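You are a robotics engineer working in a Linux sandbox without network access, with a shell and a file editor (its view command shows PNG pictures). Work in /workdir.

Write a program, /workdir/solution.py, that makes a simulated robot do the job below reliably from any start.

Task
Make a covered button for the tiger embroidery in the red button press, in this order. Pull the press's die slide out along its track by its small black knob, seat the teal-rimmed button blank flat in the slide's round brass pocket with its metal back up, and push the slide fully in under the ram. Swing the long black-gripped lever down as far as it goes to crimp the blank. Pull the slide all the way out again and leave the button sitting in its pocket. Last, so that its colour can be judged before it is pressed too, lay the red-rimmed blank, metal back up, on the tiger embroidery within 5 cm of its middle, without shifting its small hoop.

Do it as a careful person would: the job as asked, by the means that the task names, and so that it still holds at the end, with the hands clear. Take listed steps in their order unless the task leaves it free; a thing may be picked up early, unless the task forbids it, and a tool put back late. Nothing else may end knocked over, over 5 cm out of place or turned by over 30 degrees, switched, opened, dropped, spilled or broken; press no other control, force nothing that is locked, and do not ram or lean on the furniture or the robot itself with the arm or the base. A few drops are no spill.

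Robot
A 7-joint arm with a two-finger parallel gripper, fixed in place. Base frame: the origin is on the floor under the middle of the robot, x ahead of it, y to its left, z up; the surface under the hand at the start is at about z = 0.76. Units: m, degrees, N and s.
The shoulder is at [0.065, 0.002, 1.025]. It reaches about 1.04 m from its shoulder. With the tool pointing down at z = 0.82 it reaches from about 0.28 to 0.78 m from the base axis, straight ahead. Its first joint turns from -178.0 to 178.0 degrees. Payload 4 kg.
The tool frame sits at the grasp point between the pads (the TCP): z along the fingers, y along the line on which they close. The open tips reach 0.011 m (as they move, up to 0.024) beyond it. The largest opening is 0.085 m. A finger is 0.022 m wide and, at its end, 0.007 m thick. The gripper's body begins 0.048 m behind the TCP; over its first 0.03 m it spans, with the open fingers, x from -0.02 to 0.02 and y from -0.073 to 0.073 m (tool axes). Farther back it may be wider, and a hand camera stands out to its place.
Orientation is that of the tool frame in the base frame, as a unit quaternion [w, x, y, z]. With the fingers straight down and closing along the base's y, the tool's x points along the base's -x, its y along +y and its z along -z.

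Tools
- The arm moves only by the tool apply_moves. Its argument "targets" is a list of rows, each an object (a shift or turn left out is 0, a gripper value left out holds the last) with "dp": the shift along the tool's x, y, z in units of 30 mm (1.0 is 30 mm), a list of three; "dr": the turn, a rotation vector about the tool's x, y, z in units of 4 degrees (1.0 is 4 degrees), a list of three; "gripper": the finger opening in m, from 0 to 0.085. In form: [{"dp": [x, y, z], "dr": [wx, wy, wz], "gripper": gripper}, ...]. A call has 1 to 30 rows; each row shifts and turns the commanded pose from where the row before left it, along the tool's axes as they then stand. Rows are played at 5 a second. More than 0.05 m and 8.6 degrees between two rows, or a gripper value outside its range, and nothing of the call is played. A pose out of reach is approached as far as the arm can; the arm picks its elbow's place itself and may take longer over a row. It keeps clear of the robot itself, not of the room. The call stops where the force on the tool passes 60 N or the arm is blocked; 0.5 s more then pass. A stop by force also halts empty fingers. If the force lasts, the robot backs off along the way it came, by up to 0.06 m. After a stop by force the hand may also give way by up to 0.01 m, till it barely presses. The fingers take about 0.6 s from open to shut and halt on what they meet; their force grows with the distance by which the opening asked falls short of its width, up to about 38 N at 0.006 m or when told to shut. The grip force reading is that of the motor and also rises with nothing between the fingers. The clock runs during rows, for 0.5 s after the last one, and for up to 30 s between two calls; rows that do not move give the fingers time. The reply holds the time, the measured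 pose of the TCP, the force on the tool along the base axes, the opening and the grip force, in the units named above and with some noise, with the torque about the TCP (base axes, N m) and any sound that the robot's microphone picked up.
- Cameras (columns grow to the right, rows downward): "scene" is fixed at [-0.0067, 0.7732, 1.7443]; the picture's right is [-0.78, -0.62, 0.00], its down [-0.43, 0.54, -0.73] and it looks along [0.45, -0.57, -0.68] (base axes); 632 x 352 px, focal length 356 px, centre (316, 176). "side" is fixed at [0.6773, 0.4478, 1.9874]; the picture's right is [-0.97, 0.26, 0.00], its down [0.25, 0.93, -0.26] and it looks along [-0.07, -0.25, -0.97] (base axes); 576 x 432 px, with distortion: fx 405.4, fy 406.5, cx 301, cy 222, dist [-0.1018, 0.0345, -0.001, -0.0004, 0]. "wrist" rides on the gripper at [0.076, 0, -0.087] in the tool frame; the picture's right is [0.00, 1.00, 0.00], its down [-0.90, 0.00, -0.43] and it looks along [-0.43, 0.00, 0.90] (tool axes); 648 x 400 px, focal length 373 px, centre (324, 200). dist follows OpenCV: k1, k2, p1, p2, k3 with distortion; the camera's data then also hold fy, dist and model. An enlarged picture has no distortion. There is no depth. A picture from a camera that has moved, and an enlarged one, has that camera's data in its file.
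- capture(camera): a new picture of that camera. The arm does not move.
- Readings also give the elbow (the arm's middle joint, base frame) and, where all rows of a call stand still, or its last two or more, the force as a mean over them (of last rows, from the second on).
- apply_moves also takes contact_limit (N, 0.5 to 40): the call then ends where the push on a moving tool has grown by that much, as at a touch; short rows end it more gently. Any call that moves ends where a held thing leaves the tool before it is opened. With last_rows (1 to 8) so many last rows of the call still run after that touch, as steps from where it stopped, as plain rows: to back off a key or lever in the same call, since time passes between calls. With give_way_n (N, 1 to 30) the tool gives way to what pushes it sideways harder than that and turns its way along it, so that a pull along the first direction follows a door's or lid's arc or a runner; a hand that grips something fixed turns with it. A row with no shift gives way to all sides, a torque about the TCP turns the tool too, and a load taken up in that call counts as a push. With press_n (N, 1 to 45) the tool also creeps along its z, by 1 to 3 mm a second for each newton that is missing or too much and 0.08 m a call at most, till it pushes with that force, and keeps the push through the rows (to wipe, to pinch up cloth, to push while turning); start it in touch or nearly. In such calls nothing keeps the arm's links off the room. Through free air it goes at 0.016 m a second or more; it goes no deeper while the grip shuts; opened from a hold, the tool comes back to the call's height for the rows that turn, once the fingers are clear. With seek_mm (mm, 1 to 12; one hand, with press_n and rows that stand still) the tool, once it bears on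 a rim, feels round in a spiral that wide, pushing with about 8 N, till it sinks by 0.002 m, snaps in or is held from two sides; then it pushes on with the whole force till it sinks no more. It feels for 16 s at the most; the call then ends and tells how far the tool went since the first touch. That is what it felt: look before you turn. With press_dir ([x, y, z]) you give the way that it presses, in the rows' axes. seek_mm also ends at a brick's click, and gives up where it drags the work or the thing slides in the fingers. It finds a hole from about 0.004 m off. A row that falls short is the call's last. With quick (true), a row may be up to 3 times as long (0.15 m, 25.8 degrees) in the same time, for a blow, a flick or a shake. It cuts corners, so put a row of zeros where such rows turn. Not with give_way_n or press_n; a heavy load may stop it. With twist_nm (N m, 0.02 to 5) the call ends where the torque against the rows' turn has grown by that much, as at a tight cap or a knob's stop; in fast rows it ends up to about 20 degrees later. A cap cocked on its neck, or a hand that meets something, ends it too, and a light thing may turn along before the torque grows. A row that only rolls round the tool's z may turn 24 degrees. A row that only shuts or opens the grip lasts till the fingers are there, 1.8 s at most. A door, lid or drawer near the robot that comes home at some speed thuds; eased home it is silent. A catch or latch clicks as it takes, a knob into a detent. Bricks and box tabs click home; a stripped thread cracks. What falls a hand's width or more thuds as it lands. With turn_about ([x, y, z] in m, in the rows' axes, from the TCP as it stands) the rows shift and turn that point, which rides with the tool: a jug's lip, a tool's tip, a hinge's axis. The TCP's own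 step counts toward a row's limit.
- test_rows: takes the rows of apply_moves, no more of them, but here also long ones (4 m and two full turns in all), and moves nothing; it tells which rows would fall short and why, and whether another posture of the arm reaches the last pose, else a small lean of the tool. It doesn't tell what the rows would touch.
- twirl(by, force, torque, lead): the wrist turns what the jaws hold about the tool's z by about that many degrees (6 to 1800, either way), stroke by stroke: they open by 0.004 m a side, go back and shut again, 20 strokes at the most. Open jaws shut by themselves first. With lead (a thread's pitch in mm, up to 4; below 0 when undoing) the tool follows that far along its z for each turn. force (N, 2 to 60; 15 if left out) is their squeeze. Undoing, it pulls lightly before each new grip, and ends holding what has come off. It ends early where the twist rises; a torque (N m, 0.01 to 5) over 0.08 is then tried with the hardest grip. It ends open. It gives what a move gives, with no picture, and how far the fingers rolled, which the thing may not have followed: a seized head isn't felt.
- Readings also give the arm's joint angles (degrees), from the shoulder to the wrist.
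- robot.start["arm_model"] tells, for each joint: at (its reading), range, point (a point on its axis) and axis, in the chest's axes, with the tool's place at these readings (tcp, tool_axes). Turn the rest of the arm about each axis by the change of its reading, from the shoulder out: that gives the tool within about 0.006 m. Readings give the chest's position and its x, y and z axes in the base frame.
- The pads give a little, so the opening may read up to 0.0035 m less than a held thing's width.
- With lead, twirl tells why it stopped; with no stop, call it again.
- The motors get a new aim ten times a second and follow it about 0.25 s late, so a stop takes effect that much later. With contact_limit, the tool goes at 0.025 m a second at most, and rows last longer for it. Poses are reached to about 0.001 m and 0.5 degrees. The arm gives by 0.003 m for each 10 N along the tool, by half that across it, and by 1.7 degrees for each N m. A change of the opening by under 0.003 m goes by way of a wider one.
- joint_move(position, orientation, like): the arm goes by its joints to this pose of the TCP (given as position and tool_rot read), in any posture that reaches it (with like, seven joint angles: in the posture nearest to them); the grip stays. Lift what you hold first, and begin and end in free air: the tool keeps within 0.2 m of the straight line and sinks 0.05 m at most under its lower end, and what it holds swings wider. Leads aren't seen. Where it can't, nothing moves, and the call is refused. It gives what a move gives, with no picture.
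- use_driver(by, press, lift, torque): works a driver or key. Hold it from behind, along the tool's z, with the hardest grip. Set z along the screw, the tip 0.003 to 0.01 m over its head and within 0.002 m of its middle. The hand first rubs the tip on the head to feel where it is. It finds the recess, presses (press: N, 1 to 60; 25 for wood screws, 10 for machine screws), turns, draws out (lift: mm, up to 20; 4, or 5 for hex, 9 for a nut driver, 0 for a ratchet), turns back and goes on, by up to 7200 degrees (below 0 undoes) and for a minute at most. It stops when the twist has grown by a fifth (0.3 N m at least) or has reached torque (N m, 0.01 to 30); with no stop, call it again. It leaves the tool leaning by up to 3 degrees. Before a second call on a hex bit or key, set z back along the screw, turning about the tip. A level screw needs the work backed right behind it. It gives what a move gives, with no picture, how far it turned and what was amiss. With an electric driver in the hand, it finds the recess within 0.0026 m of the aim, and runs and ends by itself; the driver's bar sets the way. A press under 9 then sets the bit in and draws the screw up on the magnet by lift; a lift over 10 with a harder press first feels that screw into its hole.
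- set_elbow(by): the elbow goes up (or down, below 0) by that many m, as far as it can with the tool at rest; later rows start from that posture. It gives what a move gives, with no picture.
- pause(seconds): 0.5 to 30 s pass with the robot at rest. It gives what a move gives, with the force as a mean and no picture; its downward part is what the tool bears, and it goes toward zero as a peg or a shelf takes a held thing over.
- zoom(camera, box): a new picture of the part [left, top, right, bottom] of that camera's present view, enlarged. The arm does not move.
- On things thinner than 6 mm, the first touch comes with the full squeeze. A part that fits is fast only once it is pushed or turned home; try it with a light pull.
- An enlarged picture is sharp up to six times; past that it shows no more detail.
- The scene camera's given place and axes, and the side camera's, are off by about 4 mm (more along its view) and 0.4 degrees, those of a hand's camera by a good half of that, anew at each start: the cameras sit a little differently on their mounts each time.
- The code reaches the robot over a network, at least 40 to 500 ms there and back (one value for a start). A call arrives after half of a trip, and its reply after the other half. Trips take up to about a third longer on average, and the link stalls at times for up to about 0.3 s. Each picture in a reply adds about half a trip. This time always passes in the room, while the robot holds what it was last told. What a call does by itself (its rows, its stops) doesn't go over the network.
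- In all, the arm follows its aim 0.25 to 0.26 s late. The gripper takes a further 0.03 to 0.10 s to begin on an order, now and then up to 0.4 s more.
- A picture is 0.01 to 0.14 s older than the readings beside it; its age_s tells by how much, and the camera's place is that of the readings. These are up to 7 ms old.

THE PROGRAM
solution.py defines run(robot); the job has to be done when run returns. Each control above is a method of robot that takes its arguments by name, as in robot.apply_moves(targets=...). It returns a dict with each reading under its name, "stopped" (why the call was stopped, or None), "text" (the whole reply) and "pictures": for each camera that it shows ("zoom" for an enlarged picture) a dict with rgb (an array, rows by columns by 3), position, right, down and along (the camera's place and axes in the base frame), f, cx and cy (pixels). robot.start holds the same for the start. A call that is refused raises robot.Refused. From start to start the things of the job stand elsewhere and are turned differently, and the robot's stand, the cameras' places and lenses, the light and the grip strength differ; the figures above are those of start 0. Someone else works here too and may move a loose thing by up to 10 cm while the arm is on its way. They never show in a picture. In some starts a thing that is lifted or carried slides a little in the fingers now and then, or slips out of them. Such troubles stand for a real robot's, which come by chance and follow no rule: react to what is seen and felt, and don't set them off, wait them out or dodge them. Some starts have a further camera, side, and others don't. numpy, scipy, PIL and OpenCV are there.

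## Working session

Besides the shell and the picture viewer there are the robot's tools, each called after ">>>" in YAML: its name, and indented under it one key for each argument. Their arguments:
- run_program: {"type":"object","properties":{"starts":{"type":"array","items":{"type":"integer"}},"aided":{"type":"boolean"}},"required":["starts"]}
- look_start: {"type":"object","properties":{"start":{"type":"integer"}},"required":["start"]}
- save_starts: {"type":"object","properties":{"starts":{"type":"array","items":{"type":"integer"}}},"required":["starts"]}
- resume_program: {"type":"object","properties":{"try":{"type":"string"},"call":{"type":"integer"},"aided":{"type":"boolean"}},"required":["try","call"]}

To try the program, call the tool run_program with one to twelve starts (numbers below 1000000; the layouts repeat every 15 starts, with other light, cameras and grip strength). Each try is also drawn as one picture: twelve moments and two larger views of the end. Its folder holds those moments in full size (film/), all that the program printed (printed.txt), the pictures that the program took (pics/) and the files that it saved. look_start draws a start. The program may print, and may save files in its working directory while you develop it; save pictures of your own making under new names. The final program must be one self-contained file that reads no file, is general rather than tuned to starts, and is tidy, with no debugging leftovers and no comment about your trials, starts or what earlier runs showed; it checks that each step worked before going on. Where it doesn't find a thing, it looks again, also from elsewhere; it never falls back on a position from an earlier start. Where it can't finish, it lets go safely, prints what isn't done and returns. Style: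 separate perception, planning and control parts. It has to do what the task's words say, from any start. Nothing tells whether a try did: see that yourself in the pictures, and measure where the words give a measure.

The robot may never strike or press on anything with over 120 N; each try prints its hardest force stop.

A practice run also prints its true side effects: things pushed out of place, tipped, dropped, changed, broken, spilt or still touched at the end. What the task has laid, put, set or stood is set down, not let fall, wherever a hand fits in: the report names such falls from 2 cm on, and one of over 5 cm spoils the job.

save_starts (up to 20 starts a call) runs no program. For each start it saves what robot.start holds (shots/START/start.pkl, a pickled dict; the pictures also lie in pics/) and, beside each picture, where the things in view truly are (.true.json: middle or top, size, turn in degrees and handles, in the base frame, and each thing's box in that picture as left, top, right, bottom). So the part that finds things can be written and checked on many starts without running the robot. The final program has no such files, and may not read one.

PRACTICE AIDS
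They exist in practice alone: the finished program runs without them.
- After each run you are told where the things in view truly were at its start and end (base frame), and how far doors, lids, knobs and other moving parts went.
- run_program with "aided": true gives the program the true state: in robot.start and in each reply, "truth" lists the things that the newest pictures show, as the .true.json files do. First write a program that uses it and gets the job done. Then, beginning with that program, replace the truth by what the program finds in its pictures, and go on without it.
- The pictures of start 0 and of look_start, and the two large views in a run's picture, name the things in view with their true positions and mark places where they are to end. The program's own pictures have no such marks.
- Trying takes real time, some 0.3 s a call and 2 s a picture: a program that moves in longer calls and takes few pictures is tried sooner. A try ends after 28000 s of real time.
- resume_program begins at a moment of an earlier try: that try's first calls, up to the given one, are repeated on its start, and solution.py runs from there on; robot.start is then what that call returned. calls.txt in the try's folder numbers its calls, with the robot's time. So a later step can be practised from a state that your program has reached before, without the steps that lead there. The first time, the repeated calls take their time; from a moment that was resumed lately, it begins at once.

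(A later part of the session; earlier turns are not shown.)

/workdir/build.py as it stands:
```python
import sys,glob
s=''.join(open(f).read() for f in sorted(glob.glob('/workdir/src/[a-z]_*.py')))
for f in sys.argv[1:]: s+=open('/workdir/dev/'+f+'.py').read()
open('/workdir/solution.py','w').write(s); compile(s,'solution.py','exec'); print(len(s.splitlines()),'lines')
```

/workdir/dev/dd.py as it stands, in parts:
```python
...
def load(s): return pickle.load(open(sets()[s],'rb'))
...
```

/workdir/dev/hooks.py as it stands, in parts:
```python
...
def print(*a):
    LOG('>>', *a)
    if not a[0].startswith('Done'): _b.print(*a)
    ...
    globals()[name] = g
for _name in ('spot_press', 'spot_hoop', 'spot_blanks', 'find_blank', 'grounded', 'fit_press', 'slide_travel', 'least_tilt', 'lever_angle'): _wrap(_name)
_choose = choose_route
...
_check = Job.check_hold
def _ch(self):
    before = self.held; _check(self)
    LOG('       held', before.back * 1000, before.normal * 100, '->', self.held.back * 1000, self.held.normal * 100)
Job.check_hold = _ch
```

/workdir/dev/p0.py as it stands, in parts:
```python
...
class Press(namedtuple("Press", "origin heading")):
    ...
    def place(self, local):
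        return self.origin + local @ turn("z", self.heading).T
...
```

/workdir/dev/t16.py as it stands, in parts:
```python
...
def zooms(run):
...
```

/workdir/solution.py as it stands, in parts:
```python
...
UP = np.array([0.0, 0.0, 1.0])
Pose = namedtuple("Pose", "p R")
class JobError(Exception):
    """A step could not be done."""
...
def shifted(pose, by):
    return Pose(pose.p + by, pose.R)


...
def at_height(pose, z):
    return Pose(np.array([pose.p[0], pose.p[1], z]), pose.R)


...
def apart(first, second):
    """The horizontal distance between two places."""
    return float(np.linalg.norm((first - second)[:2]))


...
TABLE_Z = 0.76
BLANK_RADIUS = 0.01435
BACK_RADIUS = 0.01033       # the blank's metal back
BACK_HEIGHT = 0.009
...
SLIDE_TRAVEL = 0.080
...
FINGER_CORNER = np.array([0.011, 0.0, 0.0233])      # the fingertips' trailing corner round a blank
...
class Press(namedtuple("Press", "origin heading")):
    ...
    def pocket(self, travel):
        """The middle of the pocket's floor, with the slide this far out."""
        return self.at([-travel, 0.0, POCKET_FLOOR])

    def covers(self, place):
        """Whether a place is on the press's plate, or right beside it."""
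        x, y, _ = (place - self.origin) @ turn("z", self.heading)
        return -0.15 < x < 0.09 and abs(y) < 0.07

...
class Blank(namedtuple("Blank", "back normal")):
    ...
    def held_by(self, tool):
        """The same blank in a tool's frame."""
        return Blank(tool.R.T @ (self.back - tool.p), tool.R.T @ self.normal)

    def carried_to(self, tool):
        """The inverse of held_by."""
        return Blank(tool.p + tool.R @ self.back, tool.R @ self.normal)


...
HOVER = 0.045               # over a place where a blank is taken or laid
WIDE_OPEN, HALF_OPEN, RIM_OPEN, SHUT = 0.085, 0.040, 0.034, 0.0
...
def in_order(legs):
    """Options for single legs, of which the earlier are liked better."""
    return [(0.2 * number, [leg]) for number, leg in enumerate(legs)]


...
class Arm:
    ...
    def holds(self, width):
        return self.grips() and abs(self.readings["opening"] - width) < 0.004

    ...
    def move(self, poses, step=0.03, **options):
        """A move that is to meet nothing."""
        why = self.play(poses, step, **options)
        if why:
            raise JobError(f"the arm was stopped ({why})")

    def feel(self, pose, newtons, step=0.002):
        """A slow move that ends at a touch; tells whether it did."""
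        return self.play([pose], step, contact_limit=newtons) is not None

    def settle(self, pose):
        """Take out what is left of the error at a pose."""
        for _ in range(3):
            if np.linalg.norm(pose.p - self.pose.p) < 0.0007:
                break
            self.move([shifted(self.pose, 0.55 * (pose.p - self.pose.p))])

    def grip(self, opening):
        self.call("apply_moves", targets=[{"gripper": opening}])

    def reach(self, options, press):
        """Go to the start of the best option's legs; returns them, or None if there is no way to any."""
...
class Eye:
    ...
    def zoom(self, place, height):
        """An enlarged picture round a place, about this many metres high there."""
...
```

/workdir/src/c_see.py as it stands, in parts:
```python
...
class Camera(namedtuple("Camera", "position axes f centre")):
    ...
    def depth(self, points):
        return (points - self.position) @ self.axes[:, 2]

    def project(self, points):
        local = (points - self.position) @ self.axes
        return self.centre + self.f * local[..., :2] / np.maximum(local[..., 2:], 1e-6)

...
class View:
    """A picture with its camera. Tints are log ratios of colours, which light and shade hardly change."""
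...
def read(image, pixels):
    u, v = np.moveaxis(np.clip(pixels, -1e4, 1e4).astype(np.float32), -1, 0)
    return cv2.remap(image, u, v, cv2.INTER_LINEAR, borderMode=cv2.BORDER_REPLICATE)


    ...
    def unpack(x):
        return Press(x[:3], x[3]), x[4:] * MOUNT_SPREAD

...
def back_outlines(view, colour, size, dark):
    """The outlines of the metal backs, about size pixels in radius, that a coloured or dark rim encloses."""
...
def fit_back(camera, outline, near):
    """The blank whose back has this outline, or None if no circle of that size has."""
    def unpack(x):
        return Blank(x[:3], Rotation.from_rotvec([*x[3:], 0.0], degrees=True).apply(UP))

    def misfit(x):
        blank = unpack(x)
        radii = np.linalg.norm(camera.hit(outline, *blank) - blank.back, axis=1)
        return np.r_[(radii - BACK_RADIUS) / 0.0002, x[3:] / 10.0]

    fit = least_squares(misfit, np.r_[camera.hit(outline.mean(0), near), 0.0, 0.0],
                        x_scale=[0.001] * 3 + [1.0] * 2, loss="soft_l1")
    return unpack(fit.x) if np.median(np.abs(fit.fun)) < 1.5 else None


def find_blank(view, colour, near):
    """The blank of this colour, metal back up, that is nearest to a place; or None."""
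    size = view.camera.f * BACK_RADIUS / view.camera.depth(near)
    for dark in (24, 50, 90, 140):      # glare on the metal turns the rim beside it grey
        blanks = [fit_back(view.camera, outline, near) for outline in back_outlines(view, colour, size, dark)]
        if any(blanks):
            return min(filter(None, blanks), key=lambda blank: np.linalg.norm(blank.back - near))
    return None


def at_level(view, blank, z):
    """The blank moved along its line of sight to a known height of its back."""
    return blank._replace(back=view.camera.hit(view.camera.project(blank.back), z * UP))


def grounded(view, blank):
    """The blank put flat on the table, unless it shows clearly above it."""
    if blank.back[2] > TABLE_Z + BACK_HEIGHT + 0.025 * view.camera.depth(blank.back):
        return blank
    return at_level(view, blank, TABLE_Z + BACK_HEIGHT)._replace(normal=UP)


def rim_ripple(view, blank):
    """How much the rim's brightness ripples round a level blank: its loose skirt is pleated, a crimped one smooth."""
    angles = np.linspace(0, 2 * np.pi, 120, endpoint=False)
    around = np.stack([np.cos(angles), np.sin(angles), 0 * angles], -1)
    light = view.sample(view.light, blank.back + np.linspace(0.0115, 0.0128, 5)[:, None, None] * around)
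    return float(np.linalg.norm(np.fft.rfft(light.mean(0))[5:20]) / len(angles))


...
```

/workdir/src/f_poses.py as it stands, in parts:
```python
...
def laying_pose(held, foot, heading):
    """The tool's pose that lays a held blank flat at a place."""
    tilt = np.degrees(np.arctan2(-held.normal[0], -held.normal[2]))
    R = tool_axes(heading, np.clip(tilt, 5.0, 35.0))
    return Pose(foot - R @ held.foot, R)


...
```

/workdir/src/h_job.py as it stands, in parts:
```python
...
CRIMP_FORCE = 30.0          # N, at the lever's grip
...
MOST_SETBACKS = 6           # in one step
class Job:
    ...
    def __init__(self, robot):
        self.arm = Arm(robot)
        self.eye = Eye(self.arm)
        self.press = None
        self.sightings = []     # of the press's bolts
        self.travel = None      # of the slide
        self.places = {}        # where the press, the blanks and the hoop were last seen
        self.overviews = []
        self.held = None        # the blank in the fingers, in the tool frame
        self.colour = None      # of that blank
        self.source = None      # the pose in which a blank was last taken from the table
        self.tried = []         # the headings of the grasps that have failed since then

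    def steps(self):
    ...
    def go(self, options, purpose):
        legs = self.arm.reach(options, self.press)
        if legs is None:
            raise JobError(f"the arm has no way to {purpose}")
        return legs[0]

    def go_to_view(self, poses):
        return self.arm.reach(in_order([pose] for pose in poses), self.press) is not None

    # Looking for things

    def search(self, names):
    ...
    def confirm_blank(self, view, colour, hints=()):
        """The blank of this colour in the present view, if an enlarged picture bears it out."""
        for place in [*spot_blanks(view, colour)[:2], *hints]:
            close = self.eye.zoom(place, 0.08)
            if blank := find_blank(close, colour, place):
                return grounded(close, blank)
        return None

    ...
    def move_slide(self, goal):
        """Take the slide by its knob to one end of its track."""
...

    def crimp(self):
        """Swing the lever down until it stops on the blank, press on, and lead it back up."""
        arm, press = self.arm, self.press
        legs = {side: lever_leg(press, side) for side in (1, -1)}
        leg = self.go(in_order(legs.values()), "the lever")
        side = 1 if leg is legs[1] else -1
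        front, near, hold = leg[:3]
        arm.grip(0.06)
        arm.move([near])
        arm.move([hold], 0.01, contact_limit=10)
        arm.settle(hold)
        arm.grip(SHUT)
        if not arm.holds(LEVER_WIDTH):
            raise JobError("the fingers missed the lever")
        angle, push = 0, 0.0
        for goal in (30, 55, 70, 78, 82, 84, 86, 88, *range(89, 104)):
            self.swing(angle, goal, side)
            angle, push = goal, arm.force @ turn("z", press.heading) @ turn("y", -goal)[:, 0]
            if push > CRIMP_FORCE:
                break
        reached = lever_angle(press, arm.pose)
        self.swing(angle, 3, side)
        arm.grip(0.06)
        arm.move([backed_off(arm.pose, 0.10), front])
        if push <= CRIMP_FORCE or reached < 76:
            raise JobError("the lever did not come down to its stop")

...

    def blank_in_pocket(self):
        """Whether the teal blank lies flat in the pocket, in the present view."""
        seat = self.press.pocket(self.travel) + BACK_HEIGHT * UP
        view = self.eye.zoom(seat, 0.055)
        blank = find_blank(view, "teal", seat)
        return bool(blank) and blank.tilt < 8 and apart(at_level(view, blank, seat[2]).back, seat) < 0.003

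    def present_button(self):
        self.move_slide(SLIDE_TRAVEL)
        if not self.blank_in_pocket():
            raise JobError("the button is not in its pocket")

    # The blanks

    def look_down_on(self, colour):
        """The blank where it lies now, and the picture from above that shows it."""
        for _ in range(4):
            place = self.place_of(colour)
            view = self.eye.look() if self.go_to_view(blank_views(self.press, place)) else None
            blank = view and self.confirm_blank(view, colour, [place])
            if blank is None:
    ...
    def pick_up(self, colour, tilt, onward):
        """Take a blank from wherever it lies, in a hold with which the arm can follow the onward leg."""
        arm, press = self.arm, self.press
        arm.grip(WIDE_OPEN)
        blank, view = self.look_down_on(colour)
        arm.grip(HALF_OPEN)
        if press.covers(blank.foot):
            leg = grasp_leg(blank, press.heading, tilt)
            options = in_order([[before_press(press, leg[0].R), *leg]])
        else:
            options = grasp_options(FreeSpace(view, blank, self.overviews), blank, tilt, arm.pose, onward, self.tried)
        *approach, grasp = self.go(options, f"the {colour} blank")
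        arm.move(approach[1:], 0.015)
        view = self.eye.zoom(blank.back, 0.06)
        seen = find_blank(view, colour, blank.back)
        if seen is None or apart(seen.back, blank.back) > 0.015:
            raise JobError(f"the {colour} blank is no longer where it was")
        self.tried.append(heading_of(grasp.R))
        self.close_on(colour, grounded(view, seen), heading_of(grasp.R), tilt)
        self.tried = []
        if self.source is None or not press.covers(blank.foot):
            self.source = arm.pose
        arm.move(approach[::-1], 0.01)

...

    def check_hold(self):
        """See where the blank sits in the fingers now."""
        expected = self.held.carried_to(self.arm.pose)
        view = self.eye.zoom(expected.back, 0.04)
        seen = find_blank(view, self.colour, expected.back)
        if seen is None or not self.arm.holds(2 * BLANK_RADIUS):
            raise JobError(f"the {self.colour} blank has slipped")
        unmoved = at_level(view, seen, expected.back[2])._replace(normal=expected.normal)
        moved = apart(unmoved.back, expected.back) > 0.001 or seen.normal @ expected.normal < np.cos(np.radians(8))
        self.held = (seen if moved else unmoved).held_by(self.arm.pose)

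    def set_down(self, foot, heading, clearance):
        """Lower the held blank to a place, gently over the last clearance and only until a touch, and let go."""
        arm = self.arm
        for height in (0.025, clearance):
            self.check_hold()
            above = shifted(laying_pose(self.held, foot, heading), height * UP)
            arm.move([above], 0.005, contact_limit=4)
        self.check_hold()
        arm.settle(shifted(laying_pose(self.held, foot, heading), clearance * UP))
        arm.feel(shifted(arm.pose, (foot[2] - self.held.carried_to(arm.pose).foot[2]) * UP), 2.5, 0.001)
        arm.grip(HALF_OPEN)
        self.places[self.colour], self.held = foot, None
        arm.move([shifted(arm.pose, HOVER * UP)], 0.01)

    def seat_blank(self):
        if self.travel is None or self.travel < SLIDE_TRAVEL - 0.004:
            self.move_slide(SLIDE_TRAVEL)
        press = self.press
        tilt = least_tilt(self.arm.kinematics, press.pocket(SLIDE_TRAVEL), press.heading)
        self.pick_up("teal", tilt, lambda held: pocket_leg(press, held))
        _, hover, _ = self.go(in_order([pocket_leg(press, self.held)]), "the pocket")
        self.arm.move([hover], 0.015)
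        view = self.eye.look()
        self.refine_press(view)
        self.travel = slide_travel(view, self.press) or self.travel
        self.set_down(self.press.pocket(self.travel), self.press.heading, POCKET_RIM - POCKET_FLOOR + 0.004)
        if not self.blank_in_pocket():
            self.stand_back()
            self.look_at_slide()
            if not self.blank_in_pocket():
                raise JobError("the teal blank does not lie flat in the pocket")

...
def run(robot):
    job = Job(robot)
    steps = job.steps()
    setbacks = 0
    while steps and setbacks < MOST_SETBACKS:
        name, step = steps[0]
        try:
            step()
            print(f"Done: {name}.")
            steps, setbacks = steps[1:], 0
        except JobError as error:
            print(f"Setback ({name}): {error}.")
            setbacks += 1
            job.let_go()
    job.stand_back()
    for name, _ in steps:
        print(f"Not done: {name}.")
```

View /workdir/pics/a.png

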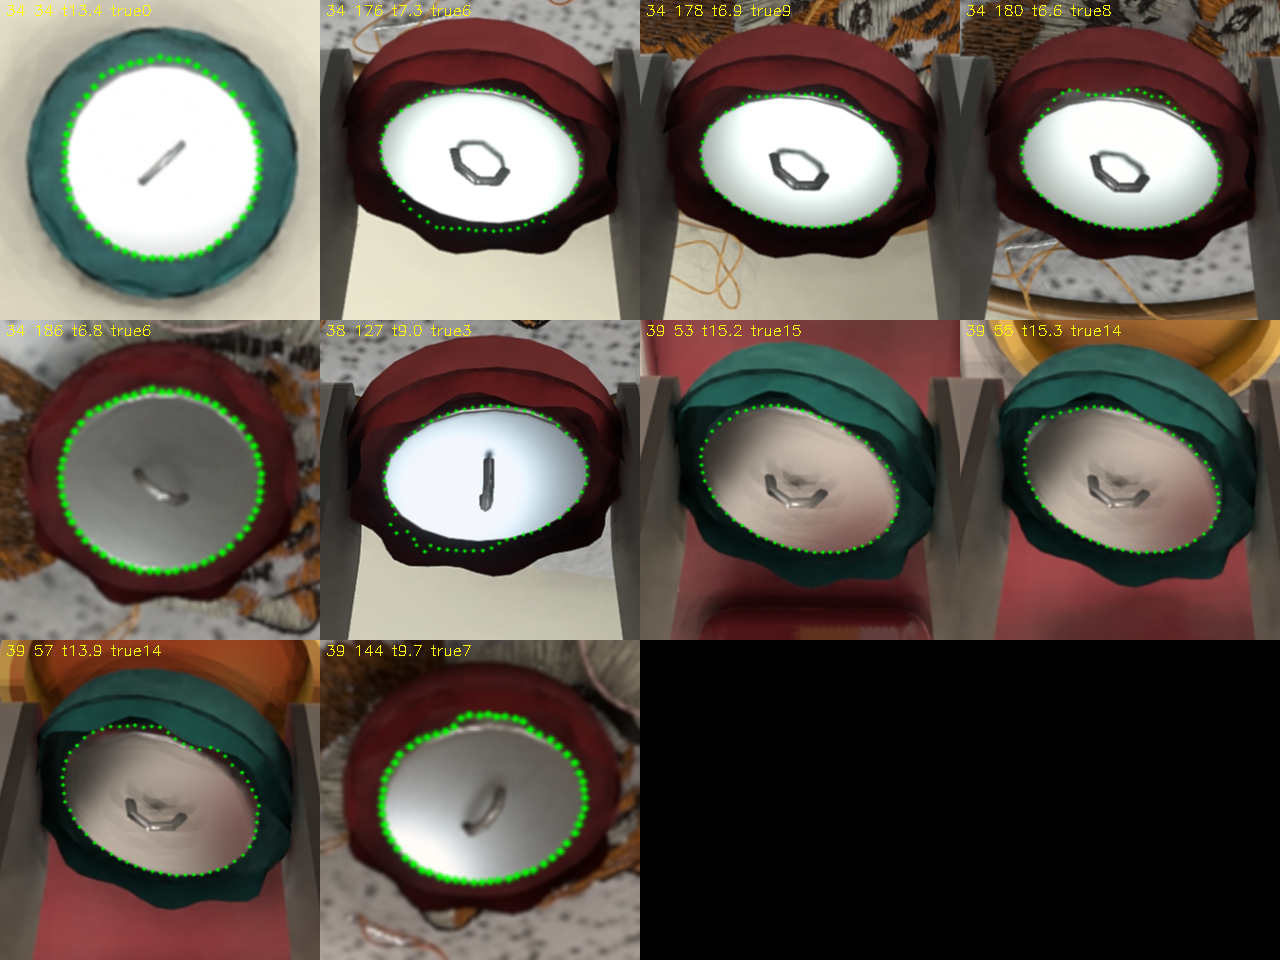

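```bash
cd /workdir && python3 - <<'E'
def sub(p, a, b):
    s=open(p).read(); assert s.count(a)==1, (p, a, s.count(a)); open(p,'w').write(s.replace(a,b))
sub('src/c_see.py','''    """The blank whose back has this outline, or None if no circle of that size has."""''','''    """The blank whose back comes nearest to having this outline, and how badly it fits."""''')
sub('src/c_see.py','''    return unpack(fit.x) if np.median(np.abs(fit.fun)) < 1.5 else None
''','''    return unpack(fit.x), np.percentile(np.abs(fit.fun), 70)
''')
sub('src/c_see.py','''    """The blank of this colour, metal back up, that is nearest to a place; or None."""''','''    """The blank of this colour, metal back up, in an enlarged picture round a place; or None."""''')
sub('src/c_see.py','''    for dark in (24, 50, 90, 140):      # glare on the metal turns the rim beside it grey
        blanks = [fit_back(view.camera, outline, near) for outline in back_outlines(view, colour, size, dark)]
        if any(blanks):
            return min(filter(None, blanks), key=lambda blank: np.linalg.norm(blank.back - near))
    return None
''','''    fits = [fit_back(view.camera, outline, near)
            for dark in (24, 50, 90, 140)       # glare on the metal turns the rim beside it grey
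            for outline in back_outlines(view, colour, size, dark)]
    blank, misfit = min(fits, key=lambda fit: fit[1], default=(None, np.inf))
    return blank if misfit < 2.2 else None
''')
sub('src/c_see.py','''def grounded(view, blank):
    """The blank put flat on the table, unless it shows clearly above it."""
    if blank.back[2] > TABLE_Z + BACK_HEIGHT + 0.025 * view.camera.depth(blank.back):''','''def grounded(view, blank, margin):
    """The blank put flat on the table, unless it shows higher than that by more than a margin."""
    if blank.back[2] > TABLE_Z + BACK_HEIGHT + margin:''')
sub('src/c_see.py','''def rim_ripple(view, blank):
    """How much the rim's brightness ripples round a level blank: its loose skirt is pleated, a crimped one smooth."""''','''def is_crimped(view, blank):
    """Whether a level blank's rim is smooth; a loose one is pleated, so its brightness ripples."""''')
sub('src/c_see.py',"    return float(np.linalg.norm(np.fft.rfft(light.mean(0))[5:20]) / len(angles))","    return np.linalg.norm(np.fft.rfft(light.mean(0))[5:20]) / len(angles) < 0.028")
sub('src/f_poses.py','''    """The tool's pose that lays a held blank flat at a place."""''','''    """The tool's pose that lays a held blank flat at a place, with the fingertips no lower than that."""''')
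sub('src/f_poses.py',"    return Pose(foot - R @ held.foot, R)","    return Pose(foot - R @ held.foot + max(0.0, (R @ (held.foot - FINGER_CORNER))[2]) * UP, R)")
J='src/h_job.py'
sub(J,"                return grounded(close, blank)","                return grounded(close, blank, 0.006 if self.press and self.press.covers(blank.back) else HOVER)")
sub(J,"grounded(view, seen), heading_of","grounded(view, seen, 0.006), heading_of")
sub(J,'''        self.press = None
        self.sightings''','''        self.setbacks = 0       # in the present step
        self.press = None
        self.sightings''')
sub(J,'''    def go_to_view(self, poses):
        return self.arm.reach(in_order([pose] for pose in poses), self.press) is not None
''','''    def go_to_view(self, poses):
        """Go to the first of these poses that suits the arm; after each setback, begin one further on."""
        first = self.setbacks % len(poses)
        return self.arm.reach(in_order([pose] for pose in poses[first:] + poses[:first]), self.press) is not None
''')
sub(J,"    def crimp(self):","    def crimp(self, force=CRIMP_FORCE):")
sub(J,"            if push > CRIMP_FORCE:","            if push > force:")
sub(J,"        if push <= CRIMP_FORCE or","        if push <= force or")
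s=open(J).read()
i=s.index('    def blank_in_pocket'); j=s.index('    # The blanks')
s=s[:i]+'''    def pocket_state(self):
        """What the present view shows flat in the pocket: "blank", "button" or None."""
        seat = self.press.pocket(self.travel) + BACK_HEIGHT * UP
        view = self.eye.zoom(seat, 0.055)
        blank = find_blank(view, "teal", seat)
        if blank is None or blank.tilt > 8 or apart(at_level(view, blank, seat[2]).back, seat) > 0.0035:
            return None
        return "button" if is_crimped(view, blank) else "blank"

    def present_button(self):
        self.move_slide(SLIDE_TRAVEL)
        state = self.pocket_state()
        if state == "blank":
            self.move_slide(0.0)
            self.crimp(1.25 * CRIMP_FORCE)
            self.move_slide(SLIDE_TRAVEL)
            state = self.pocket_state()
        if state != "button":
            raise JobError("there is no crimped button in the pocket")

'''+s[j:]
s=s.replace("self.blank_in_pocket()","self.pocket_state()")
i=s.index('    def check_hold'); j=s.index('    def seat_blank')
s=s[:i]+'''    def check_hold(self):
        """See where the blank sits in the fingers now; tells whether it showed."""
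        expected = self.held.carried_to(self.arm.pose)
        view = self.eye.zoom(expected.back, 0.045)
        seen = find_blank(view, self.colour, expected.back)
        if not self.arm.holds(2 * BLANK_RADIUS):
            raise JobError(f"the {self.colour} blank has slipped")
        if seen:
            unmoved = at_level(view, seen, expected.back[2])._replace(normal=expected.normal)
            moved = apart(unmoved.back, expected.back) > 0.001 or seen.normal @ expected.normal < np.cos(np.radians(6))
            self.held = (seen if moved else unmoved).held_by(self.arm.pose)
        return bool(seen)

    def set_down(self, foot, heading, clearance):
        """Lower the held blank to a place, gently over the last clearance and only until a touch, and let go."""
        arm, seen = self.arm, self.check_hold()
        for height in (0.025, clearance):
            arm.move([shifted(laying_pose(self.held, foot, heading), height * UP)], 0.005, contact_limit=4)
            seen |= self.check_hold()
        if not seen:
            raise JobError(f"the {self.colour} blank is not to be seen in the fingers")
        laying = laying_pose(self.held, foot, heading)
        arm.settle(shifted(laying, clearance * UP))
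        arm.feel(at_height(arm.pose, laying.p[2]), 2.5, 0.001)
        arm.grip(HALF_OPEN)
        self.places[self.colour], self.held = foot, None
        arm.move([shifted(arm.pose, HOVER * UP)], 0.01)

'''+s[j:]
s=s.replace('''    setbacks = 0
    while steps and setbacks < MOST_SETBACKS:''','''    while steps and job.setbacks < MOST_SETBACKS:''').replace("steps, setbacks = steps[1:], 0","steps, job.setbacks = steps[1:], 0").replace("            setbacks += 1","            job.setbacks += 1")
open(J,'w').write(s)
p='dev/hooks.py'; s=open(p).read()
s=s.replace("before = self.held; _check(self)","before = self.held; r = _check(self)").replace("self.held.normal * 100)\n","self.held.normal * 100); return r\n").replace("'lever_angle')","'lever_angle', 'is_crimped')")
open(p,'w').write(s)
E
python3 build.py; cat > dev/t19.py <<'E'
import sys; sys.path.insert(0,'/workdir/dev')
from t16 import *
import solution as S
out={}
for run in sys.argv[1:]:
    for n,f,col,l,nxt in zooms(run):
        T=[(np.array(eval(x)),int(y)) for x,y in re.findall(r"\('button bl', None, (\[.*?\]), (\d+)",nxt[0])]
        v=View(load(f),np.zeros(6))
        if not T: continue
        t,tt=min(T,key=lambda t:np.linalg.norm(v.camera.project(t[0])-v.size/2))
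        near=t+.002*UP; size=v.camera.f*BACK_RADIUS/v.camera.depth(near)
        fits=[fit_back(v.camera,o,near) for d in (24,50,90,140) for o in back_outlines(v,col,size,d)]
        d=v.camera.depth(near); k='%.2f'%d if d<0.17 else '%.1f'%d
        if not fits: out.setdefault(k,[]).append('NONE%s:%d'%(run[-2:],n)); continue
        b,m=min(fits,key=lambda x:x[1])
        out.setdefault(k,[]).append('%.1f/%.0f/%.1f'%((b.back[2]-near[2])*1000,b.tilt-tt,m))
for k in sorted(out): print(k,' '.join(out[k]))
E
python3 dev/t19.py runs/017_start3? runs/014_start3[1-3]; python3 build.py hooks
```

```text
1270 lines
0.12 -2.9/-0/0.3 -3.5/-1/0.4 -3.7/-1/0.4 2.9/-1/0.4 4.4/1/0.4 3.1/-1/0.6 1.2/1/0.4 2.3/0/0.5 2.9/1/0.6 4.0/-0/0.7
0.13 0.3/3/0.6 -1.7/1/0.5 -0.3/1/0.5 -0.9/1/0.5 -2.1/-0/0.4 -2.0/-1/0.5 -2.1/-0/0.4 -1.7/-0/0.4 -2.3/-0/0.4 1.3/1/0.5 0.3/0/0.4 0.0/1/0.4 0.1/-0/0.5 -1.1/1/0.6 -0.3/2/0.5 -0.4/-1/0.4 -1.2/-0/0.7 3.7/1/0.5 4.0/0/0.6 1.2/-0/0.3 1.6/0/0.4 1.1/1/0.7 0.2/-0/0.7 0.6/-0/0.3 0.6/-1/0.5 0.9/-0/0.5 -1.7/-0/0.8 -1.6/0/0.4 -0.2/1/0.5 -0.9/1/0.5 1.2/3/0.6 -0.3/1/0.4
0.15 0.3/2/0.3
0.16 0.3/0/0.3 -2.6/1/0.3 -2.4/1/0.3 -2.3/1/0.3 1.7/0/0.3 -0.6/2/0.3 2.2/0/0.4 4.2/1/0.3 3.5/0/0.4 2.9/1/0.4 3.3/0/0.3 1.4/2/0.6 0.5/1/0.4 -0.2/1/0.3 1.7/0/0.3 1.4/2/0.4 1.2/0/0.3
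0.17 -0.6/1/0.3 0.5/1/0.4 3.9/0/0.3 0.7/0/0.3
0.2 1.3/1/0.2 1.4/0/0.4 3.0/1/0.2 4.4/1/0.2 2.7/1/0.4 4.8/1/0.2
0.3 -2.5/7/0.2 -2.7/3/0.3 -2.8/5/0.3 -1.7/4/0.3 0.4/6/0.4 -0.9/5/0.2 -1.4/1/0.2 -0.6/6/0.2 -0.5/2/0.4 -1.7/7/0.2 15.5/14/0.3 3.4/9/0.3
0.4 -3.2/3/0.2
0.6 7.5/0/0.3 4.5/1/0.4 -2.7/1/0.3 3.0/5/0.3 -1.8/1/0.3 4.6/4/0.4 7.9/3/0.3 -1.1/4/0.2
0.7 6.9/2/0.2 7.6/3/0.3 -5.9/2/0.3 -2.1/3/0.3 15.6/2/0.2 6.3/3/0.3
1318 lines
```

>>> run_program:
  starts: [40,41,42,43,44,45,46,47,48,52]
  aided: true

```text
start 40: the program ran to its end; ended at 241 s after 138 calls; force stops 0; side effects: none; picture: runs/019_start40/film.png
truly, at the start (base frame, m): die slide middle [0.799, -0.14, 0.78], slid to 0.0 (shut 0.0, open 0.08); button blank middle [0.332, -0.119, 0.767], turned 79.0 degrees; press die top [0.81, -0.14, 0.784], turned -90.0 degrees; press lever middle [0.837, -0.174, 0.984], turned to -0.0 degrees (shut 0.0, open 90.0); button blank middle [0.324, 0.165, 0.767], turned 104.0 degrees; tiger embroidery hoop middle [0.533, 0.398, 0.767], turned -4.0 degrees; floss cone middle [0.515, 0.03, 0.824], turned -90.0 degrees; practice hoop middle [0.54, 0.202, 0.765], turned -70.0 degrees; winder chuck middle [0.515, -0.08, 0.806], turned to 0.0 degrees (shut 0.0, open 360.0)
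truly, at the end (base frame, m): die slide middle [0.719, -0.14, 0.78], slid to 0.08 (shut 0.0, open 0.08); button blank middle [0.731, -0.141, 0.793], turned -135.0 degrees; press die top [0.73, -0.14, 0.784], turned -90.0 degrees; press lever middle [0.837, -0.174, 0.984], turned to -0.0 degrees (shut 0.0, open 90.0); button blank middle [0.532, 0.393, 0.78], turned 17.0 degrees; tiger embroidery hoop middle [0.533, 0.398, 0.767], turned -4.0 degrees; parked thread middle [0.499, 0.38, 0.776]; parked thread middle [0.496, 0.376, 0.773]; parked thread middle [0.513, 0.34, 0.771]; parked thread middle [0.488, 0.38, 0.773]; parked thread middle [0.485, 0.383, 0.773]; parked thread middle [0.488, 0.396, 0.772]; parked thread middle [0.579, 0.358, 0.772]; parked thread middle [0.582, 0.36, 0.772]; linen cloth middle [0.499, 0.373, 0.764]; parked thread middle [0.582, 0.362, 0.772]
truly, parts that move: die slide slides from 0 (shut) to 80 (open) mm: 0 at the start, 0 to 80 on the way, 80 at the end; press lever turns from 0 (shut) to 90 (open) degrees: -0 at the start, -0 to 84.5 on the way, -0 at the end; winder chuck turns from 0 (shut) to 360 (open) degrees: 0 at the start, 0 to 0 on the way, 0 at the end; press ram slides from -1 (shut) to 31 (open) mm: 0 at the start, 0 to 28.1 on the way, 0 at the end; winder crank turns from 0 (shut) to 360 (open) degrees: 0 at the start, 0 to 0 on the way, 0 at the end; bobbin box lid turns from 0 (shut) to 100 (open) degrees: -0 at the start, -0 to -0 on the way, -0 at the end; hoop thumb screw turns from -360 (shut) to 360 (open) degrees: -0 at the start, -0 to -0 on the way, -0 at the end

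start 41: the program ran to its end; ended at 262 s after 151 calls; force stops 0; side effects: none; picture: runs/019_start41/film.png
truly, at the start (base frame, m): die slide middle [0.799, -0.19, 0.78], slid to 0.0 (shut 0.0, open 0.08); button blank middle [0.361, -0.117, 0.767], turned -6.0 degrees; press die top [0.81, -0.19, 0.784], turned -90.0 degrees; press lever middle [0.837, -0.224, 0.984], turned to -0.0 degrees (shut 0.0, open 90.0); button blank middle [0.307, 0.118, 0.767], turned -28.0 degrees; tiger embroidery hoop middle [0.614, 0.551, 0.767], turned -90.0 degrees
truly, at the end (base frame, m): die slide middle [0.719, -0.19, 0.78], slid to 0.08 (shut 0.0, open 0.08); button blank middle [0.729, -0.19, 0.793], turned -105.0 degrees; press die top [0.73, -0.19, 0.784], turned -90.0 degrees; press lever middle [0.837, -0.224, 0.984], turned to -0.0 degrees (shut 0.0, open 90.0); button blank middle [0.61, 0.55, 0.78], turned -118.0 degrees; tiger embroidery hoop middle [0.614, 0.551, 0.767], turned -90.0 degrees; parked thread middle [0.579, 0.5, 0.772]; parked thread middle [0.577, 0.503, 0.772]; parked thread middle [0.581, 0.5, 0.772]; parked thread middle [0.645, 0.531, 0.772]; parked thread middle [0.645, 0.517, 0.77]; parked thread middle [0.594, 0.584, 0.776]; parked thread middle [0.656, 0.509, 0.769]; parked thread middle [0.554, 0.568, 0.771]; parked thread middle [0.589, 0.587, 0.773]; parked thread middle [0.657, 0.558, 0.772]
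truly, parts that move: die slide slides from 0 (shut) to 80 (open) mm: 0 at the start, 0 to 80 on the way, 80 at the end; press lever turns from 0 (shut) to 90 (open) degrees: -0 at the start, -0 to 84.5 on the way, -0 at the end; practice hoop screw turns from -360 (shut) to 0 (open) degrees: 0 at the start, 0 to 0 on the way, 0 at the end; press ram slides from -1 (shut) to 31 (open) mm: 0 at the start, 0 to 28.2 on the way, 0 at the end; winder chuck turns from 0 (shut) to 360 (open) degrees: 0 at the start, 0 to 0 on the way, 0 at the end; winder crank turns from 0 (shut) to 360 (open) degrees: 0 at the start, 0 to 0 on the way, 0 at the end; bobbin box lid turns from 0 (shut) to 100 (open) degrees: -0 at the start, -0 to -0 on the way, -0 at the end; hoop thumb screw turns from -360 (shut) to 360 (open) degrees: -0 at the start, -0 to -0 on the way, -0 at the end
Setback (lay the red blank on the embroidery): the red blank is no longer where it was.

start 42: the program ran to its end; ended at 243 s after 142 calls; force stops 0; side effects: none; picture: runs/019_start42/film.png
truly, at the start (base frame, m): die slide middle [0.799, -0.14, 0.78], slid to 0.0 (shut 0.0, open 0.08); button blank middle [0.271, -0.037, 0.767], turned -136.0 degrees; press die top [0.81, -0.14, 0.784], turned -90.0 degrees; press lever middle [0.837, -0.174, 0.984], turned to -0.0 degrees (shut 0.0, open 90.0); button blank middle [0.382, 0.188, 0.767], turned 10.0 degrees; tiger embroidery hoop middle [0.56, 0.431, 0.767], turned -132.0 degrees; winder crank middle [0.484, -0.18, 0.823], turned to 0.0 degrees (shut 0.0, open 360.0); winder chuck middle [0.515, -0.08, 0.806], turned to 0.0 degrees (shut 0.0, open 360.0); floss cone middle [0.515, 0.03, 0.824], turned -90.0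 degrees
truly, at the end (base frame, m): die slide middle [0.719, -0.14, 0.78], slid to 0.08 (shut 0.0, open 0.08); button blank middle [0.73, -0.141, 0.793], turned 64.0 degrees; press die top [0.73, -0.14, 0.784], turned -90.0 degrees; press lever middle [0.837, -0.174, 0.984], turned to -0.0 degrees (shut 0.0, open 90.0); button blank middle [0.556, 0.431, 0.78], turned -121.0 degrees; tiger embroidery hoop middle [0.56, 0.431, 0.767], turned -132.0 degrees; parked thread middle [0.56, 0.385, 0.77]; parked thread middle [0.569, 0.395, 0.772]; parked thread middle [0.5, 0.416, 0.772]; parked thread middle [0.501, 0.415, 0.772]; parked thread middle [0.563, 0.372, 0.769]; parked thread middle [0.501, 0.42, 0.772]; parked thread middle [0.596, 0.407, 0.773]; parked thread middle [0.597, 0.408, 0.773]; parked thread middle [0.567, 0.469, 0.776]; parked thread middle [0.565, 0.474, 0.773]
truly, parts that move: die slide slides from 0 (shut) to 80 (open) mm: 0 at the start, 0 to 80 on the way, 80 at the end; press lever turns from 0 (shut) to 90 (open) degrees: -0 at the start, -0 to 84.6 on the way, -0 at the end; winder crank turns from 0 (shut) to 360 (open) degrees: 0 at the start, 0 to 0 on the way, 0 at the end; winder chuck turns from 0 (shut) to 360 (open) degrees: 0 at the start, 0 to 0 on the way, 0 at the end; press ram slides from -1 (shut) to 31 (open) mm: 0 at the start, 0 to 28.2 on the way, 0 at the end; bobbin box lid turns from 0 (shut) to 100 (open) degrees: -0 at the start, -0 to -0 on the way, -0 at the end; hoop thumb screw turns from -360 (shut) to 360 (open) degrees: -0 at the start, -0 to -0 on the way, -0 at the end

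start 43: the program ran to its end; ended at 249 s after 145 calls; force stops 0; side effects: none; picture: runs/019_start43/film.png
truly, at the start (base frame, m): die slide middle [0.849, 0.01, 0.78], slid to 0.0 (shut 0.0, open 0.08); button blank middle [0.36, 0.03, 0.767], turned -46.0 degrees; press die top [0.86, 0.01, 0.784], turned -90.0 degrees; press lever middle [0.887, -0.024, 0.984], turned to -0.0 degrees (shut 0.0, open 90.0); button blank middle [0.369, 0.284, 0.767], turned -68.0 degrees; tiger embroidery hoop middle [0.529, 0.604, 0.767], turned -170.0 degrees; winder crank middle [0.534, -0.03, 0.823], turned to 0.0 degrees (shut 0.0, open 360.0)
truly, at the end (base frame, m): die slide middle [0.769, 0.01, 0.78], slid to 0.08 (shut 0.0, open 0.08); button blank middle [0.78, 0.009, 0.793], turned 179.0 degrees; press die top [0.78, 0.01, 0.784], turned -90.0 degrees; press lever middle [0.887, -0.024, 0.984], turned to -0.0 degrees (shut 0.0, open 90.0); button blank middle [0.53, 0.607, 0.78], turned 150.0 degrees; tiger embroidery hoop middle [0.529, 0.604, 0.767], turned -170.0 degrees; parked thread middle [0.545, 0.563, 0.774]; parked thread middle [0.544, 0.563, 0.773]; parked thread middle [0.514, 0.569, 0.772]; parked thread middle [0.5, 0.568, 0.77]; parked thread middle [0.495, 0.556, 0.769]; hoop thumb screw middle [0.563, 0.552, 0.769], turned to 0.0 degrees (shut -360.0, open 360.0); parked thread middle [0.558, 0.63, 0.776]; parked thread middle [0.573, 0.617, 0.772]; parked thread middle [0.559, 0.635, 0.773]; parked thread middle [0.572, 0.63, 0.773]
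truly, parts that move: die slide slides from 0 (shut) to 80 (open) mm: 0 at the start, 0 to 80 on the way, 80 at the end; press lever turns from 0 (shut) to 90 (open) degrees: -0 at the start, -0 to 84.5 on the way, -0 at the end; winder crank turns from 0 (shut) to 360 (open) degrees: 0 at the start, 0 to 0 on the way, 0 at the end; press ram slides from -1 (shut) to 31 (open) mm: 0 at the start, 0 to 28.2 on the way, -0 at the end; winder chuck turns from 0 (shut) to 360 (open) degrees: 0 at the start, 0 to 0 on the way, 0 at the end; bobbin box lid turns from 0 (shut) to 100 (open) degrees: -0 at the start, -0 to -0 on the way, -0 at the end; hoop thumb screw turns from -360 (shut) to 360 (open) degrees: -0 at the start, -0 to -0 on the way, 0 at the end

start 44: the program ran to its end; ended at 228 s after 141 calls; force stops 0; side effects: none; picture: runs/019_start44/film.png
truly, at the start (base frame, m): die slide middle [0.502, -0.699, 0.78], slid to 0.0 (shut 0.0, open 0.08); button blank middle [0.155, -0.319, 0.767], turned 166.0 degrees; press die top [0.509, -0.707, 0.784], turned -135.0 degrees; press lever middle [0.504, -0.75, 0.984], turned to -0.0 degrees (shut 0.0, open 90.0); button blank middle [0.388, -0.106, 0.767], turned -27.0 degrees; tiger embroidery hoop middle [0.769, 0.166, 0.767], turned -139.0 degrees; winder crank middle [0.25, -0.505, 0.823], turned to 0.0 degrees (shut 0.0, open 360.0); winder chuck middle [0.343, -0.456, 0.806], turned to 0.0 degrees (shut 0.0, open 360.0); floss cone middle [0.421, -0.378, 0.824], turned -135.0 degrees
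truly, at the end (base frame, m): die slide middle [0.445, -0.643, 0.78], slid to 0.0799 (shut 0.0, open 0.08); button blank middle [0.453, -0.65, 0.793], turned 2.0 degrees; press die top [0.453, -0.651, 0.784], turned -135.0 degrees; press lever middle [0.504, -0.75, 0.984], turned to -0.0 degrees (shut 0.0, open 90.0); button blank middle [0.77, 0.166, 0.78], turned -151.0 degrees; tiger embroidery hoop middle [0.769, 0.166, 0.767], turned -139.0 degrees; parked thread middle [0.708, 0.158, 0.772]; parked thread middle [0.709, 0.161, 0.772]; parked thread middle [0.709, 0.157, 0.772]; parked thread middle [0.774, 0.128, 0.772]; parked thread middle [0.763, 0.12, 0.77]; parked thread middle [0.765, 0.106, 0.769]; parked thread middle [0.781, 0.202, 0.776]; parked thread middle [0.802, 0.138, 0.772]; parked thread middle [0.802, 0.138, 0.771]; parked thread middle [0.779, 0.207, 0.773]
truly, parts that move: die slide slides from 0 (shut) to 80 (open) mm: 0 at the start, 0 to 80 on the way, 79.9 at the end; press lever turns from 0 (shut) to 90 (open) degrees: -0 at the start, -0 to 84.5 on the way, -0 at the end; winder crank turns from 0 (shut) to 360 (open) degrees: 0 at the start, 0 to 0 on the way, 0 at the end; winder chuck turns from 0 (shut) to 360 (open) degrees: 0 at the start, 0 to 0 on the way, 0 at the end; press ram slides from -1 (shut) to 31 (open) mm: 0 at the start, 0 to 28.2 on the way, 0 at the end; bobbin box lid turns from 0 (shut) to 100 (open) degrees: -0 at the start, -0 to -0 on the way, -0 at the end

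start 45: the program ran to its end; ended at 274 s after 152 calls; force stops 0; side effects: none; picture: runs/019_start45/film.png
truly, at the start (base frame, m): die slide middle [0.849, 0.01, 0.78], slid to 0.0 (shut 0.0, open 0.08); button blank middle [0.306, 0.126, 0.767], turned 133.0 degrees; press die top [0.86, 0.01, 0.784], turned -90.0 degrees; press lever middle [0.887, -0.024, 0.984], turned to -0.0 degrees (shut 0.0, open 90.0); button blank middle [0.365, 0.408, 0.767], turned 71.0 degrees; tiger embroidery hoop middle [0.613, 0.565, 0.767], turned 10.0 degrees; winder crank middle [0.534, -0.03, 0.823], turned to 0.0 degrees (shut 0.0, open 360.0); winder chuck middle [0.565, 0.07, 0.806], turned to 0.0 degrees (shut 0.0, open 360.0)
truly, at the end (base frame, m): die slide middle [0.769, 0.01, 0.78], slid to 0.0799 (shut 0.0, open 0.08); button blank middle [0.779, 0.009, 0.793], turned -24.0 degrees; press die top [0.78, 0.01, 0.784], turned -90.0 degrees; press lever middle [0.887, -0.024, 0.984], turned to -0.0 degrees (shut 0.0, open 90.0); button blank middle [0.614, 0.56, 0.78], turned -83.0 degrees; tiger embroidery hoop middle [0.613, 0.565, 0.767], turned 10.0 degrees; parked thread middle [0.584, 0.54, 0.776]; parked thread middle [0.583, 0.534, 0.773]; parked thread middle [0.607, 0.503, 0.771]; parked thread middle [0.573, 0.537, 0.772]; parked thread middle [0.57, 0.539, 0.773]; parked thread middle [0.569, 0.553, 0.772]; linen cloth middle [0.586, 0.532, 0.764]; parked thread middle [0.667, 0.537, 0.772]; parked thread middle [0.669, 0.539, 0.772]; parked thread middle [0.669, 0.541, 0.772]
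truly, parts that move: die slide slides from 0 (shut) to 80 (open) mm: 0 at the start, 0 to 80 on the way, 79.9 at the end; press lever turns from 0 (shut) to 90 (open) degrees: -0 at the start, -0 to 84.5 on the way, -0 at the end; winder crank turns from 0 (shut) to 360 (open) degrees: 0 at the start, 0 to 0 on the way, 0 at the end; winder chuck turns from 0 (shut) to 360 (open) degrees: 0 at the start, 0 to 0 on the way, 0 at the end; press ram slides from -1 (shut) to 31 (open) mm: 0 at the start, 0 to 28.2 on the way, -0 at the end; bobbin box lid turns from 0 (shut) to 100 (open) degrees: -0 at the start, -0 to -0 on the way, -0 at the end; practice hoop screw turns from -360 (shut) to 0 (open) degrees: 0 at the start, 0 to 0 on the way, 0 at the end; needle tin lid turns from 0 (shut) to 120 (open) degrees: -0 at the start, -0 to -0 on the way, -0 at the end

start 46: the program ran to its end; ended at 276 s after 152 calls; force stops 0; side effects: none; picture: runs/019_start46/film.png
truly, at the start (base frame, m): die slide middle [0.799, -0.19, 0.78], slid to 0.0 (shut 0.0, open 0.08); button blank middle [0.354, -0.164, 0.767], turned -90.0 degrees; press die top [0.81, -0.19, 0.784], turned -90.0 degrees; press lever middle [0.837, -0.224, 0.984], turned to -0.0 degrees (shut 0.0, open 90.0); button blank middle [0.394, 0.126, 0.767], turned -161.0 degrees; tiger embroidery hoop middle [0.614, 0.551, 0.767], turned -90.0 degrees; floss cone middle [0.515, -0.02, 0.824], turned -90.0 degrees; winder chuck middle [0.515, -0.13, 0.806], turned to 0.0 degrees (shut 0.0, open 360.0); winder crank middle [0.484, -0.23, 0.823], turned to 0.0 degrees (shut 0.0, open 360.0); empty spool middle [0.615, -0.05, 0.78], turned -90.0 degrees; practice hoop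 middle [0.54, 0.152, 0.765], turned -70.0 degrees; empty spool middle [0.63, -0.005, 0.78], turned -90.0 degrees
truly, at the end (base frame, m): die slide middle [0.719, -0.19, 0.78], slid to 0.08 (shut 0.0, open 0.08); button blank middle [0.728, -0.19, 0.793], turned 154.0 degrees; press die top [0.73, -0.19, 0.784], turned -90.0 degrees; press lever middle [0.837, -0.224, 0.984], turned to -0.0 degrees (shut 0.0, open 90.0); button blank middle [0.61, 0.55, 0.78], turned -52.0 degrees; tiger embroidery hoop middle [0.614, 0.551, 0.767], turned -90.0 degrees; parked thread middle [0.579, 0.5, 0.772]; parked thread middle [0.577, 0.503, 0.772]; parked thread middle [0.581, 0.5, 0.772]; parked thread middle [0.645, 0.531, 0.772]; parked thread middle [0.645, 0.517, 0.77]; parked thread middle [0.594, 0.584, 0.776]; parked thread middle [0.656, 0.509, 0.769]; parked thread middle [0.554, 0.568, 0.771]; parked thread middle [0.657, 0.558, 0.772]; parked thread middle [0.589, 0.587, 0.773]
truly, parts that move: die slide slides from 0 (shut) to 80 (open) mm: 0 at the start, 0 to 80 on the way, 80 at the end; press lever turns from 0 (shut) to 90 (open) degrees: -0 at the start, -0 to 84.5 on the way, -0 at the end; winder chuck turns from 0 (shut) to 360 (open) degrees: 0 at the start, 0 to 0 on the way, 0 at the end; winder crank turns from 0 (shut) to 360 (open) degrees: 0 at the start, 0 to 0 on the way, 0 at the end; practice hoop screw turns from -360 (shut) to 0 (open) degrees: 0 at the start, 0 to 0 on the way, 0 at the end; press ram slides from -1 (shut) to 31 (open) mm: 0 at the start, 0 to 28.2 on the way, 0 at the end; needle tin lid turns from 0 (shut) to 120 (open) degrees: -0 at the start, -0 to -0 on the way, -0 at the end

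start 47: the program ran to its end; ended at 454 s after 249 calls; force stops 0; side effects: none; picture: runs/019_start47/film.png
truly, at the start (base frame, m): die slide middle [0.849, 0.01, 0.78], slid to 0.0 (shut 0.0, open 0.08); button blank middle [0.338, 0.043, 0.767], turned -32.0 degrees; press die top [0.86, 0.01, 0.784], turned -90.0 degrees; press lever middle [0.887, -0.024, 0.984], turned to -0.0 degrees (shut 0.0, open 90.0); button blank middle [0.342, 0.348, 0.767], turned 7.0 degrees; tiger embroidery hoop middle [0.563, 0.591, 0.767], turned 91.0 degrees; winder crank middle [0.534, -0.03, 0.823], turned to 0.0 degrees (shut 0.0, open 360.0)
truly, at the end (base frame, m): die slide middle [0.769, 0.01, 0.78], slid to 0.08 (shut 0.0, open 0.08); button blank middle [0.78, 0.01, 0.793], turned 28.0 degrees; press die top [0.78, 0.01, 0.784], turned -90.0 degrees; press lever middle [0.887, -0.024, 0.984], turned to -0.0 degrees (shut 0.0, open 90.0); button blank middle [0.583, 0.439, 0.772], turned 7.0 degrees; tiger embroidery hoop middle [0.563, 0.591, 0.767], turned 91.0 degrees
truly, parts that move: die slide slides from 0 (shut) to 80 (open) mm: 0 at the start, 0 to 80 on the way, 80 at the end; press lever turns from 0 (shut) to 90 (open) degrees: -0 at the start, -0 to 84.5 on the way, -0 at the end; winder crank turns from 0 (shut) to 360 (open) degrees: 0 at the start, 0 to 0 on the way, -0 at the end; press ram slides from -1 (shut) to 31 (open) mm: 0 at the start, 0 to 28.2 on the way, 0 at the end; winder chuck turns from 0 (shut) to 360 (open) degrees: 0 at the start, 0 to 0 on the way, -0 at the end; bobbin box lid turns from 0 (shut) to 100 (open) degrees: -0 at the start, -0 to -0 on the way, -0 at the end; hoop thumb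 screw turns from -360 (shut) to 360 (open) degrees: -0 at the start, -0 to -0 on the way, -0 at the end; practice hoop screw turns from -360 (shut) to 0 (open) degrees: -0 at the start, -0 to -0 on the way, -0 at the end
Setback (seat the teal blank in the pocket): the arm was stopped (stopped in row 23: the held thing left the tool; the commanded pose is now the measured one).
Setback (lay the red blank on the embroidery): the arm was stopped (stopped in row 12: the held thing left the tool; the commanded pose is now the measured one).
Setback (lay the red blank on the embroidery): the red blank is no longer where it was.
Setback (lay the red blank on the embroidery): the red blank is no longer where it was.
Setback (lay the red blank on the embroidery): the red blank is no longer where it was.
Setback (lay the red blank on the embroidery): the red blank is not where it was seen.
Setback (lay the red blank on the embroidery): the red blank is not where it was seen.
Not done: lay the red blank on the embroidery.

start 48: the program did not end by itself; ended at 235 s after 139 calls; force stops 0; side effects: the physics blew up; picture: runs/019_start48/film.png
truly, at the start (base frame, m): die slide middle [0.466, -0.735, 0.78], slid to 0.0 (shut 0.0, open 0.08); button blank middle [0.14, -0.305, 0.767], turned 88.0 degrees; press die top [0.474, -0.742, 0.784], turned -135.0 degrees; press lever middle [0.469, -0.785, 0.984], turned to -0.0 degrees (shut 0.0, open 90.0); button blank middle [0.322, -0.309, 0.767], turned -68.0 degrees; tiger embroidery hoop middle [0.687, 0.019, 0.767], turned 12.0 degrees; floss cone middle [0.385, -0.414, 0.824], turned -135.0 degrees; winder chuck middle [0.308, -0.491, 0.806], turned to 0.0 degrees (shut 0.0, open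 360.0); practice hoop middle [0.524, -0.31, 0.765], turned -115.0 degrees
truly, parts that move: die slide slides from 0 (shut) to 80 (open) mm: 0 at the start, 0 to 80 on the way, 80 at the end; press lever turns from 0 (shut) to 90 (open) degrees: -0 at the start, -0 to 84.4 on the way, -0 at the end; winder chuck turns from 0 (shut) to 360 (open) degrees: 0 at the start, 0 to 0 on the way, 0 at the end; press ram slides from -1 (shut) to 31 (open) mm: 0 at the start, 0 to 28.1 on the way, 0 at the end; winder crank turns from 0 (shut) to 360 (open) degrees: 0 at the start, 0 to 0 on the way, 0 at the end

start 52: the program ran to its end; ended at 261 s after 176 calls; force stops 0; side effects: none; picture: runs/019_start52/film.png
truly, at the start (base frame, m): die slide middle [0.502, -0.699, 0.78], slid to 0.0 (shut 0.0, open 0.08); button blank middle [0.212, -0.226, 0.767], turned -99.0 degrees; press die top [0.509, -0.707, 0.784], turned -135.0 degrees; press lever middle [0.504, -0.75, 0.984], turned to -0.0 degrees (shut 0.0, open 90.0); button blank middle [0.421, -0.052, 0.767], turned 124.0 degrees; tiger embroidery hoop middle [0.689, -0.114, 0.767], turned 173.0 degrees; winder crank middle [0.25, -0.505, 0.823], turned to 0.0 degrees (shut 0.0, open 360.0); winder chuck middle [0.343, -0.456, 0.806], turned to 0.0 degrees (shut 0.0, open 360.0); floss cone middle [0.421, -0.378, 0.824], turned -135.0 degrees
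truly, at the end (base frame, m): die slide middle [0.445, -0.643, 0.78], slid to 0.08 (shut 0.0, open 0.08); button blank middle [0.452, -0.649, 0.793], turned 109.0 degrees; press die top [0.453, -0.65, 0.784], turned -135.0 degrees; press lever middle [0.504, -0.75, 0.984], turned to -0.0 degrees (shut 0.0, open 90.0); button blank middle [0.687, -0.111, 0.78], turned 35.0 degrees; tiger embroidery hoop middle [0.689, -0.114, 0.767], turned 173.0 degrees; parked thread middle [0.664, -0.142, 0.772]; parked thread middle [0.651, -0.139, 0.77]; parked thread middle [0.642, -0.15, 0.769]; parked thread middle [0.643, -0.074, 0.772]; parked thread middle [0.643, -0.075, 0.772]; parked thread middle [0.646, -0.072, 0.772]; parked thread middle [0.692, -0.158, 0.772]; parked thread middle [0.694, -0.158, 0.772]; parked thread middle [0.725, -0.098, 0.776]; hoop thumb screw middle [0.707, -0.174, 0.769], turned to 0.0 degrees (shut -360.0, open 360.0)
truly, parts that move: die slide slides from 0 (shut) to 80 (open) mm: 0 at the start, 0 to 80 on the way, 80 at the end; press lever turns from 0 (shut) to 90 (open) degrees: -0 at the start, -0 to 84.5 on the way, -0 at the end; winder crank turns from 0 (shut) to 360 (open) degrees: 0 at the start, 0 to 0 on the way, 0 at the end; winder chuck turns from 0 (shut) to 360 (open) degrees: 0 at the start, 0 to 0 on the way, 0 at the end; press ram slides from -1 (shut) to 31 (open) mm: 0 at the start, 0 to 28.1 on the way, -0 at the end; bobbin box lid turns from 0 (shut) to 100 (open) degrees: -0 at the start, -0 to -0 on the way, -0 at the end; hoop thumb screw turns from -360 (shut) to 360 (open) degrees: 0 at the start, 0 to 0 on the way, 0 at the end
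Setback (seat the teal blank in the pocket): the teal blank is no longer where it was.
Setback (lay the red blank on the embroidery): the arm was stopped (stopped in row 1: the held thing left the tool; the commanded pose is now the measured one).
```

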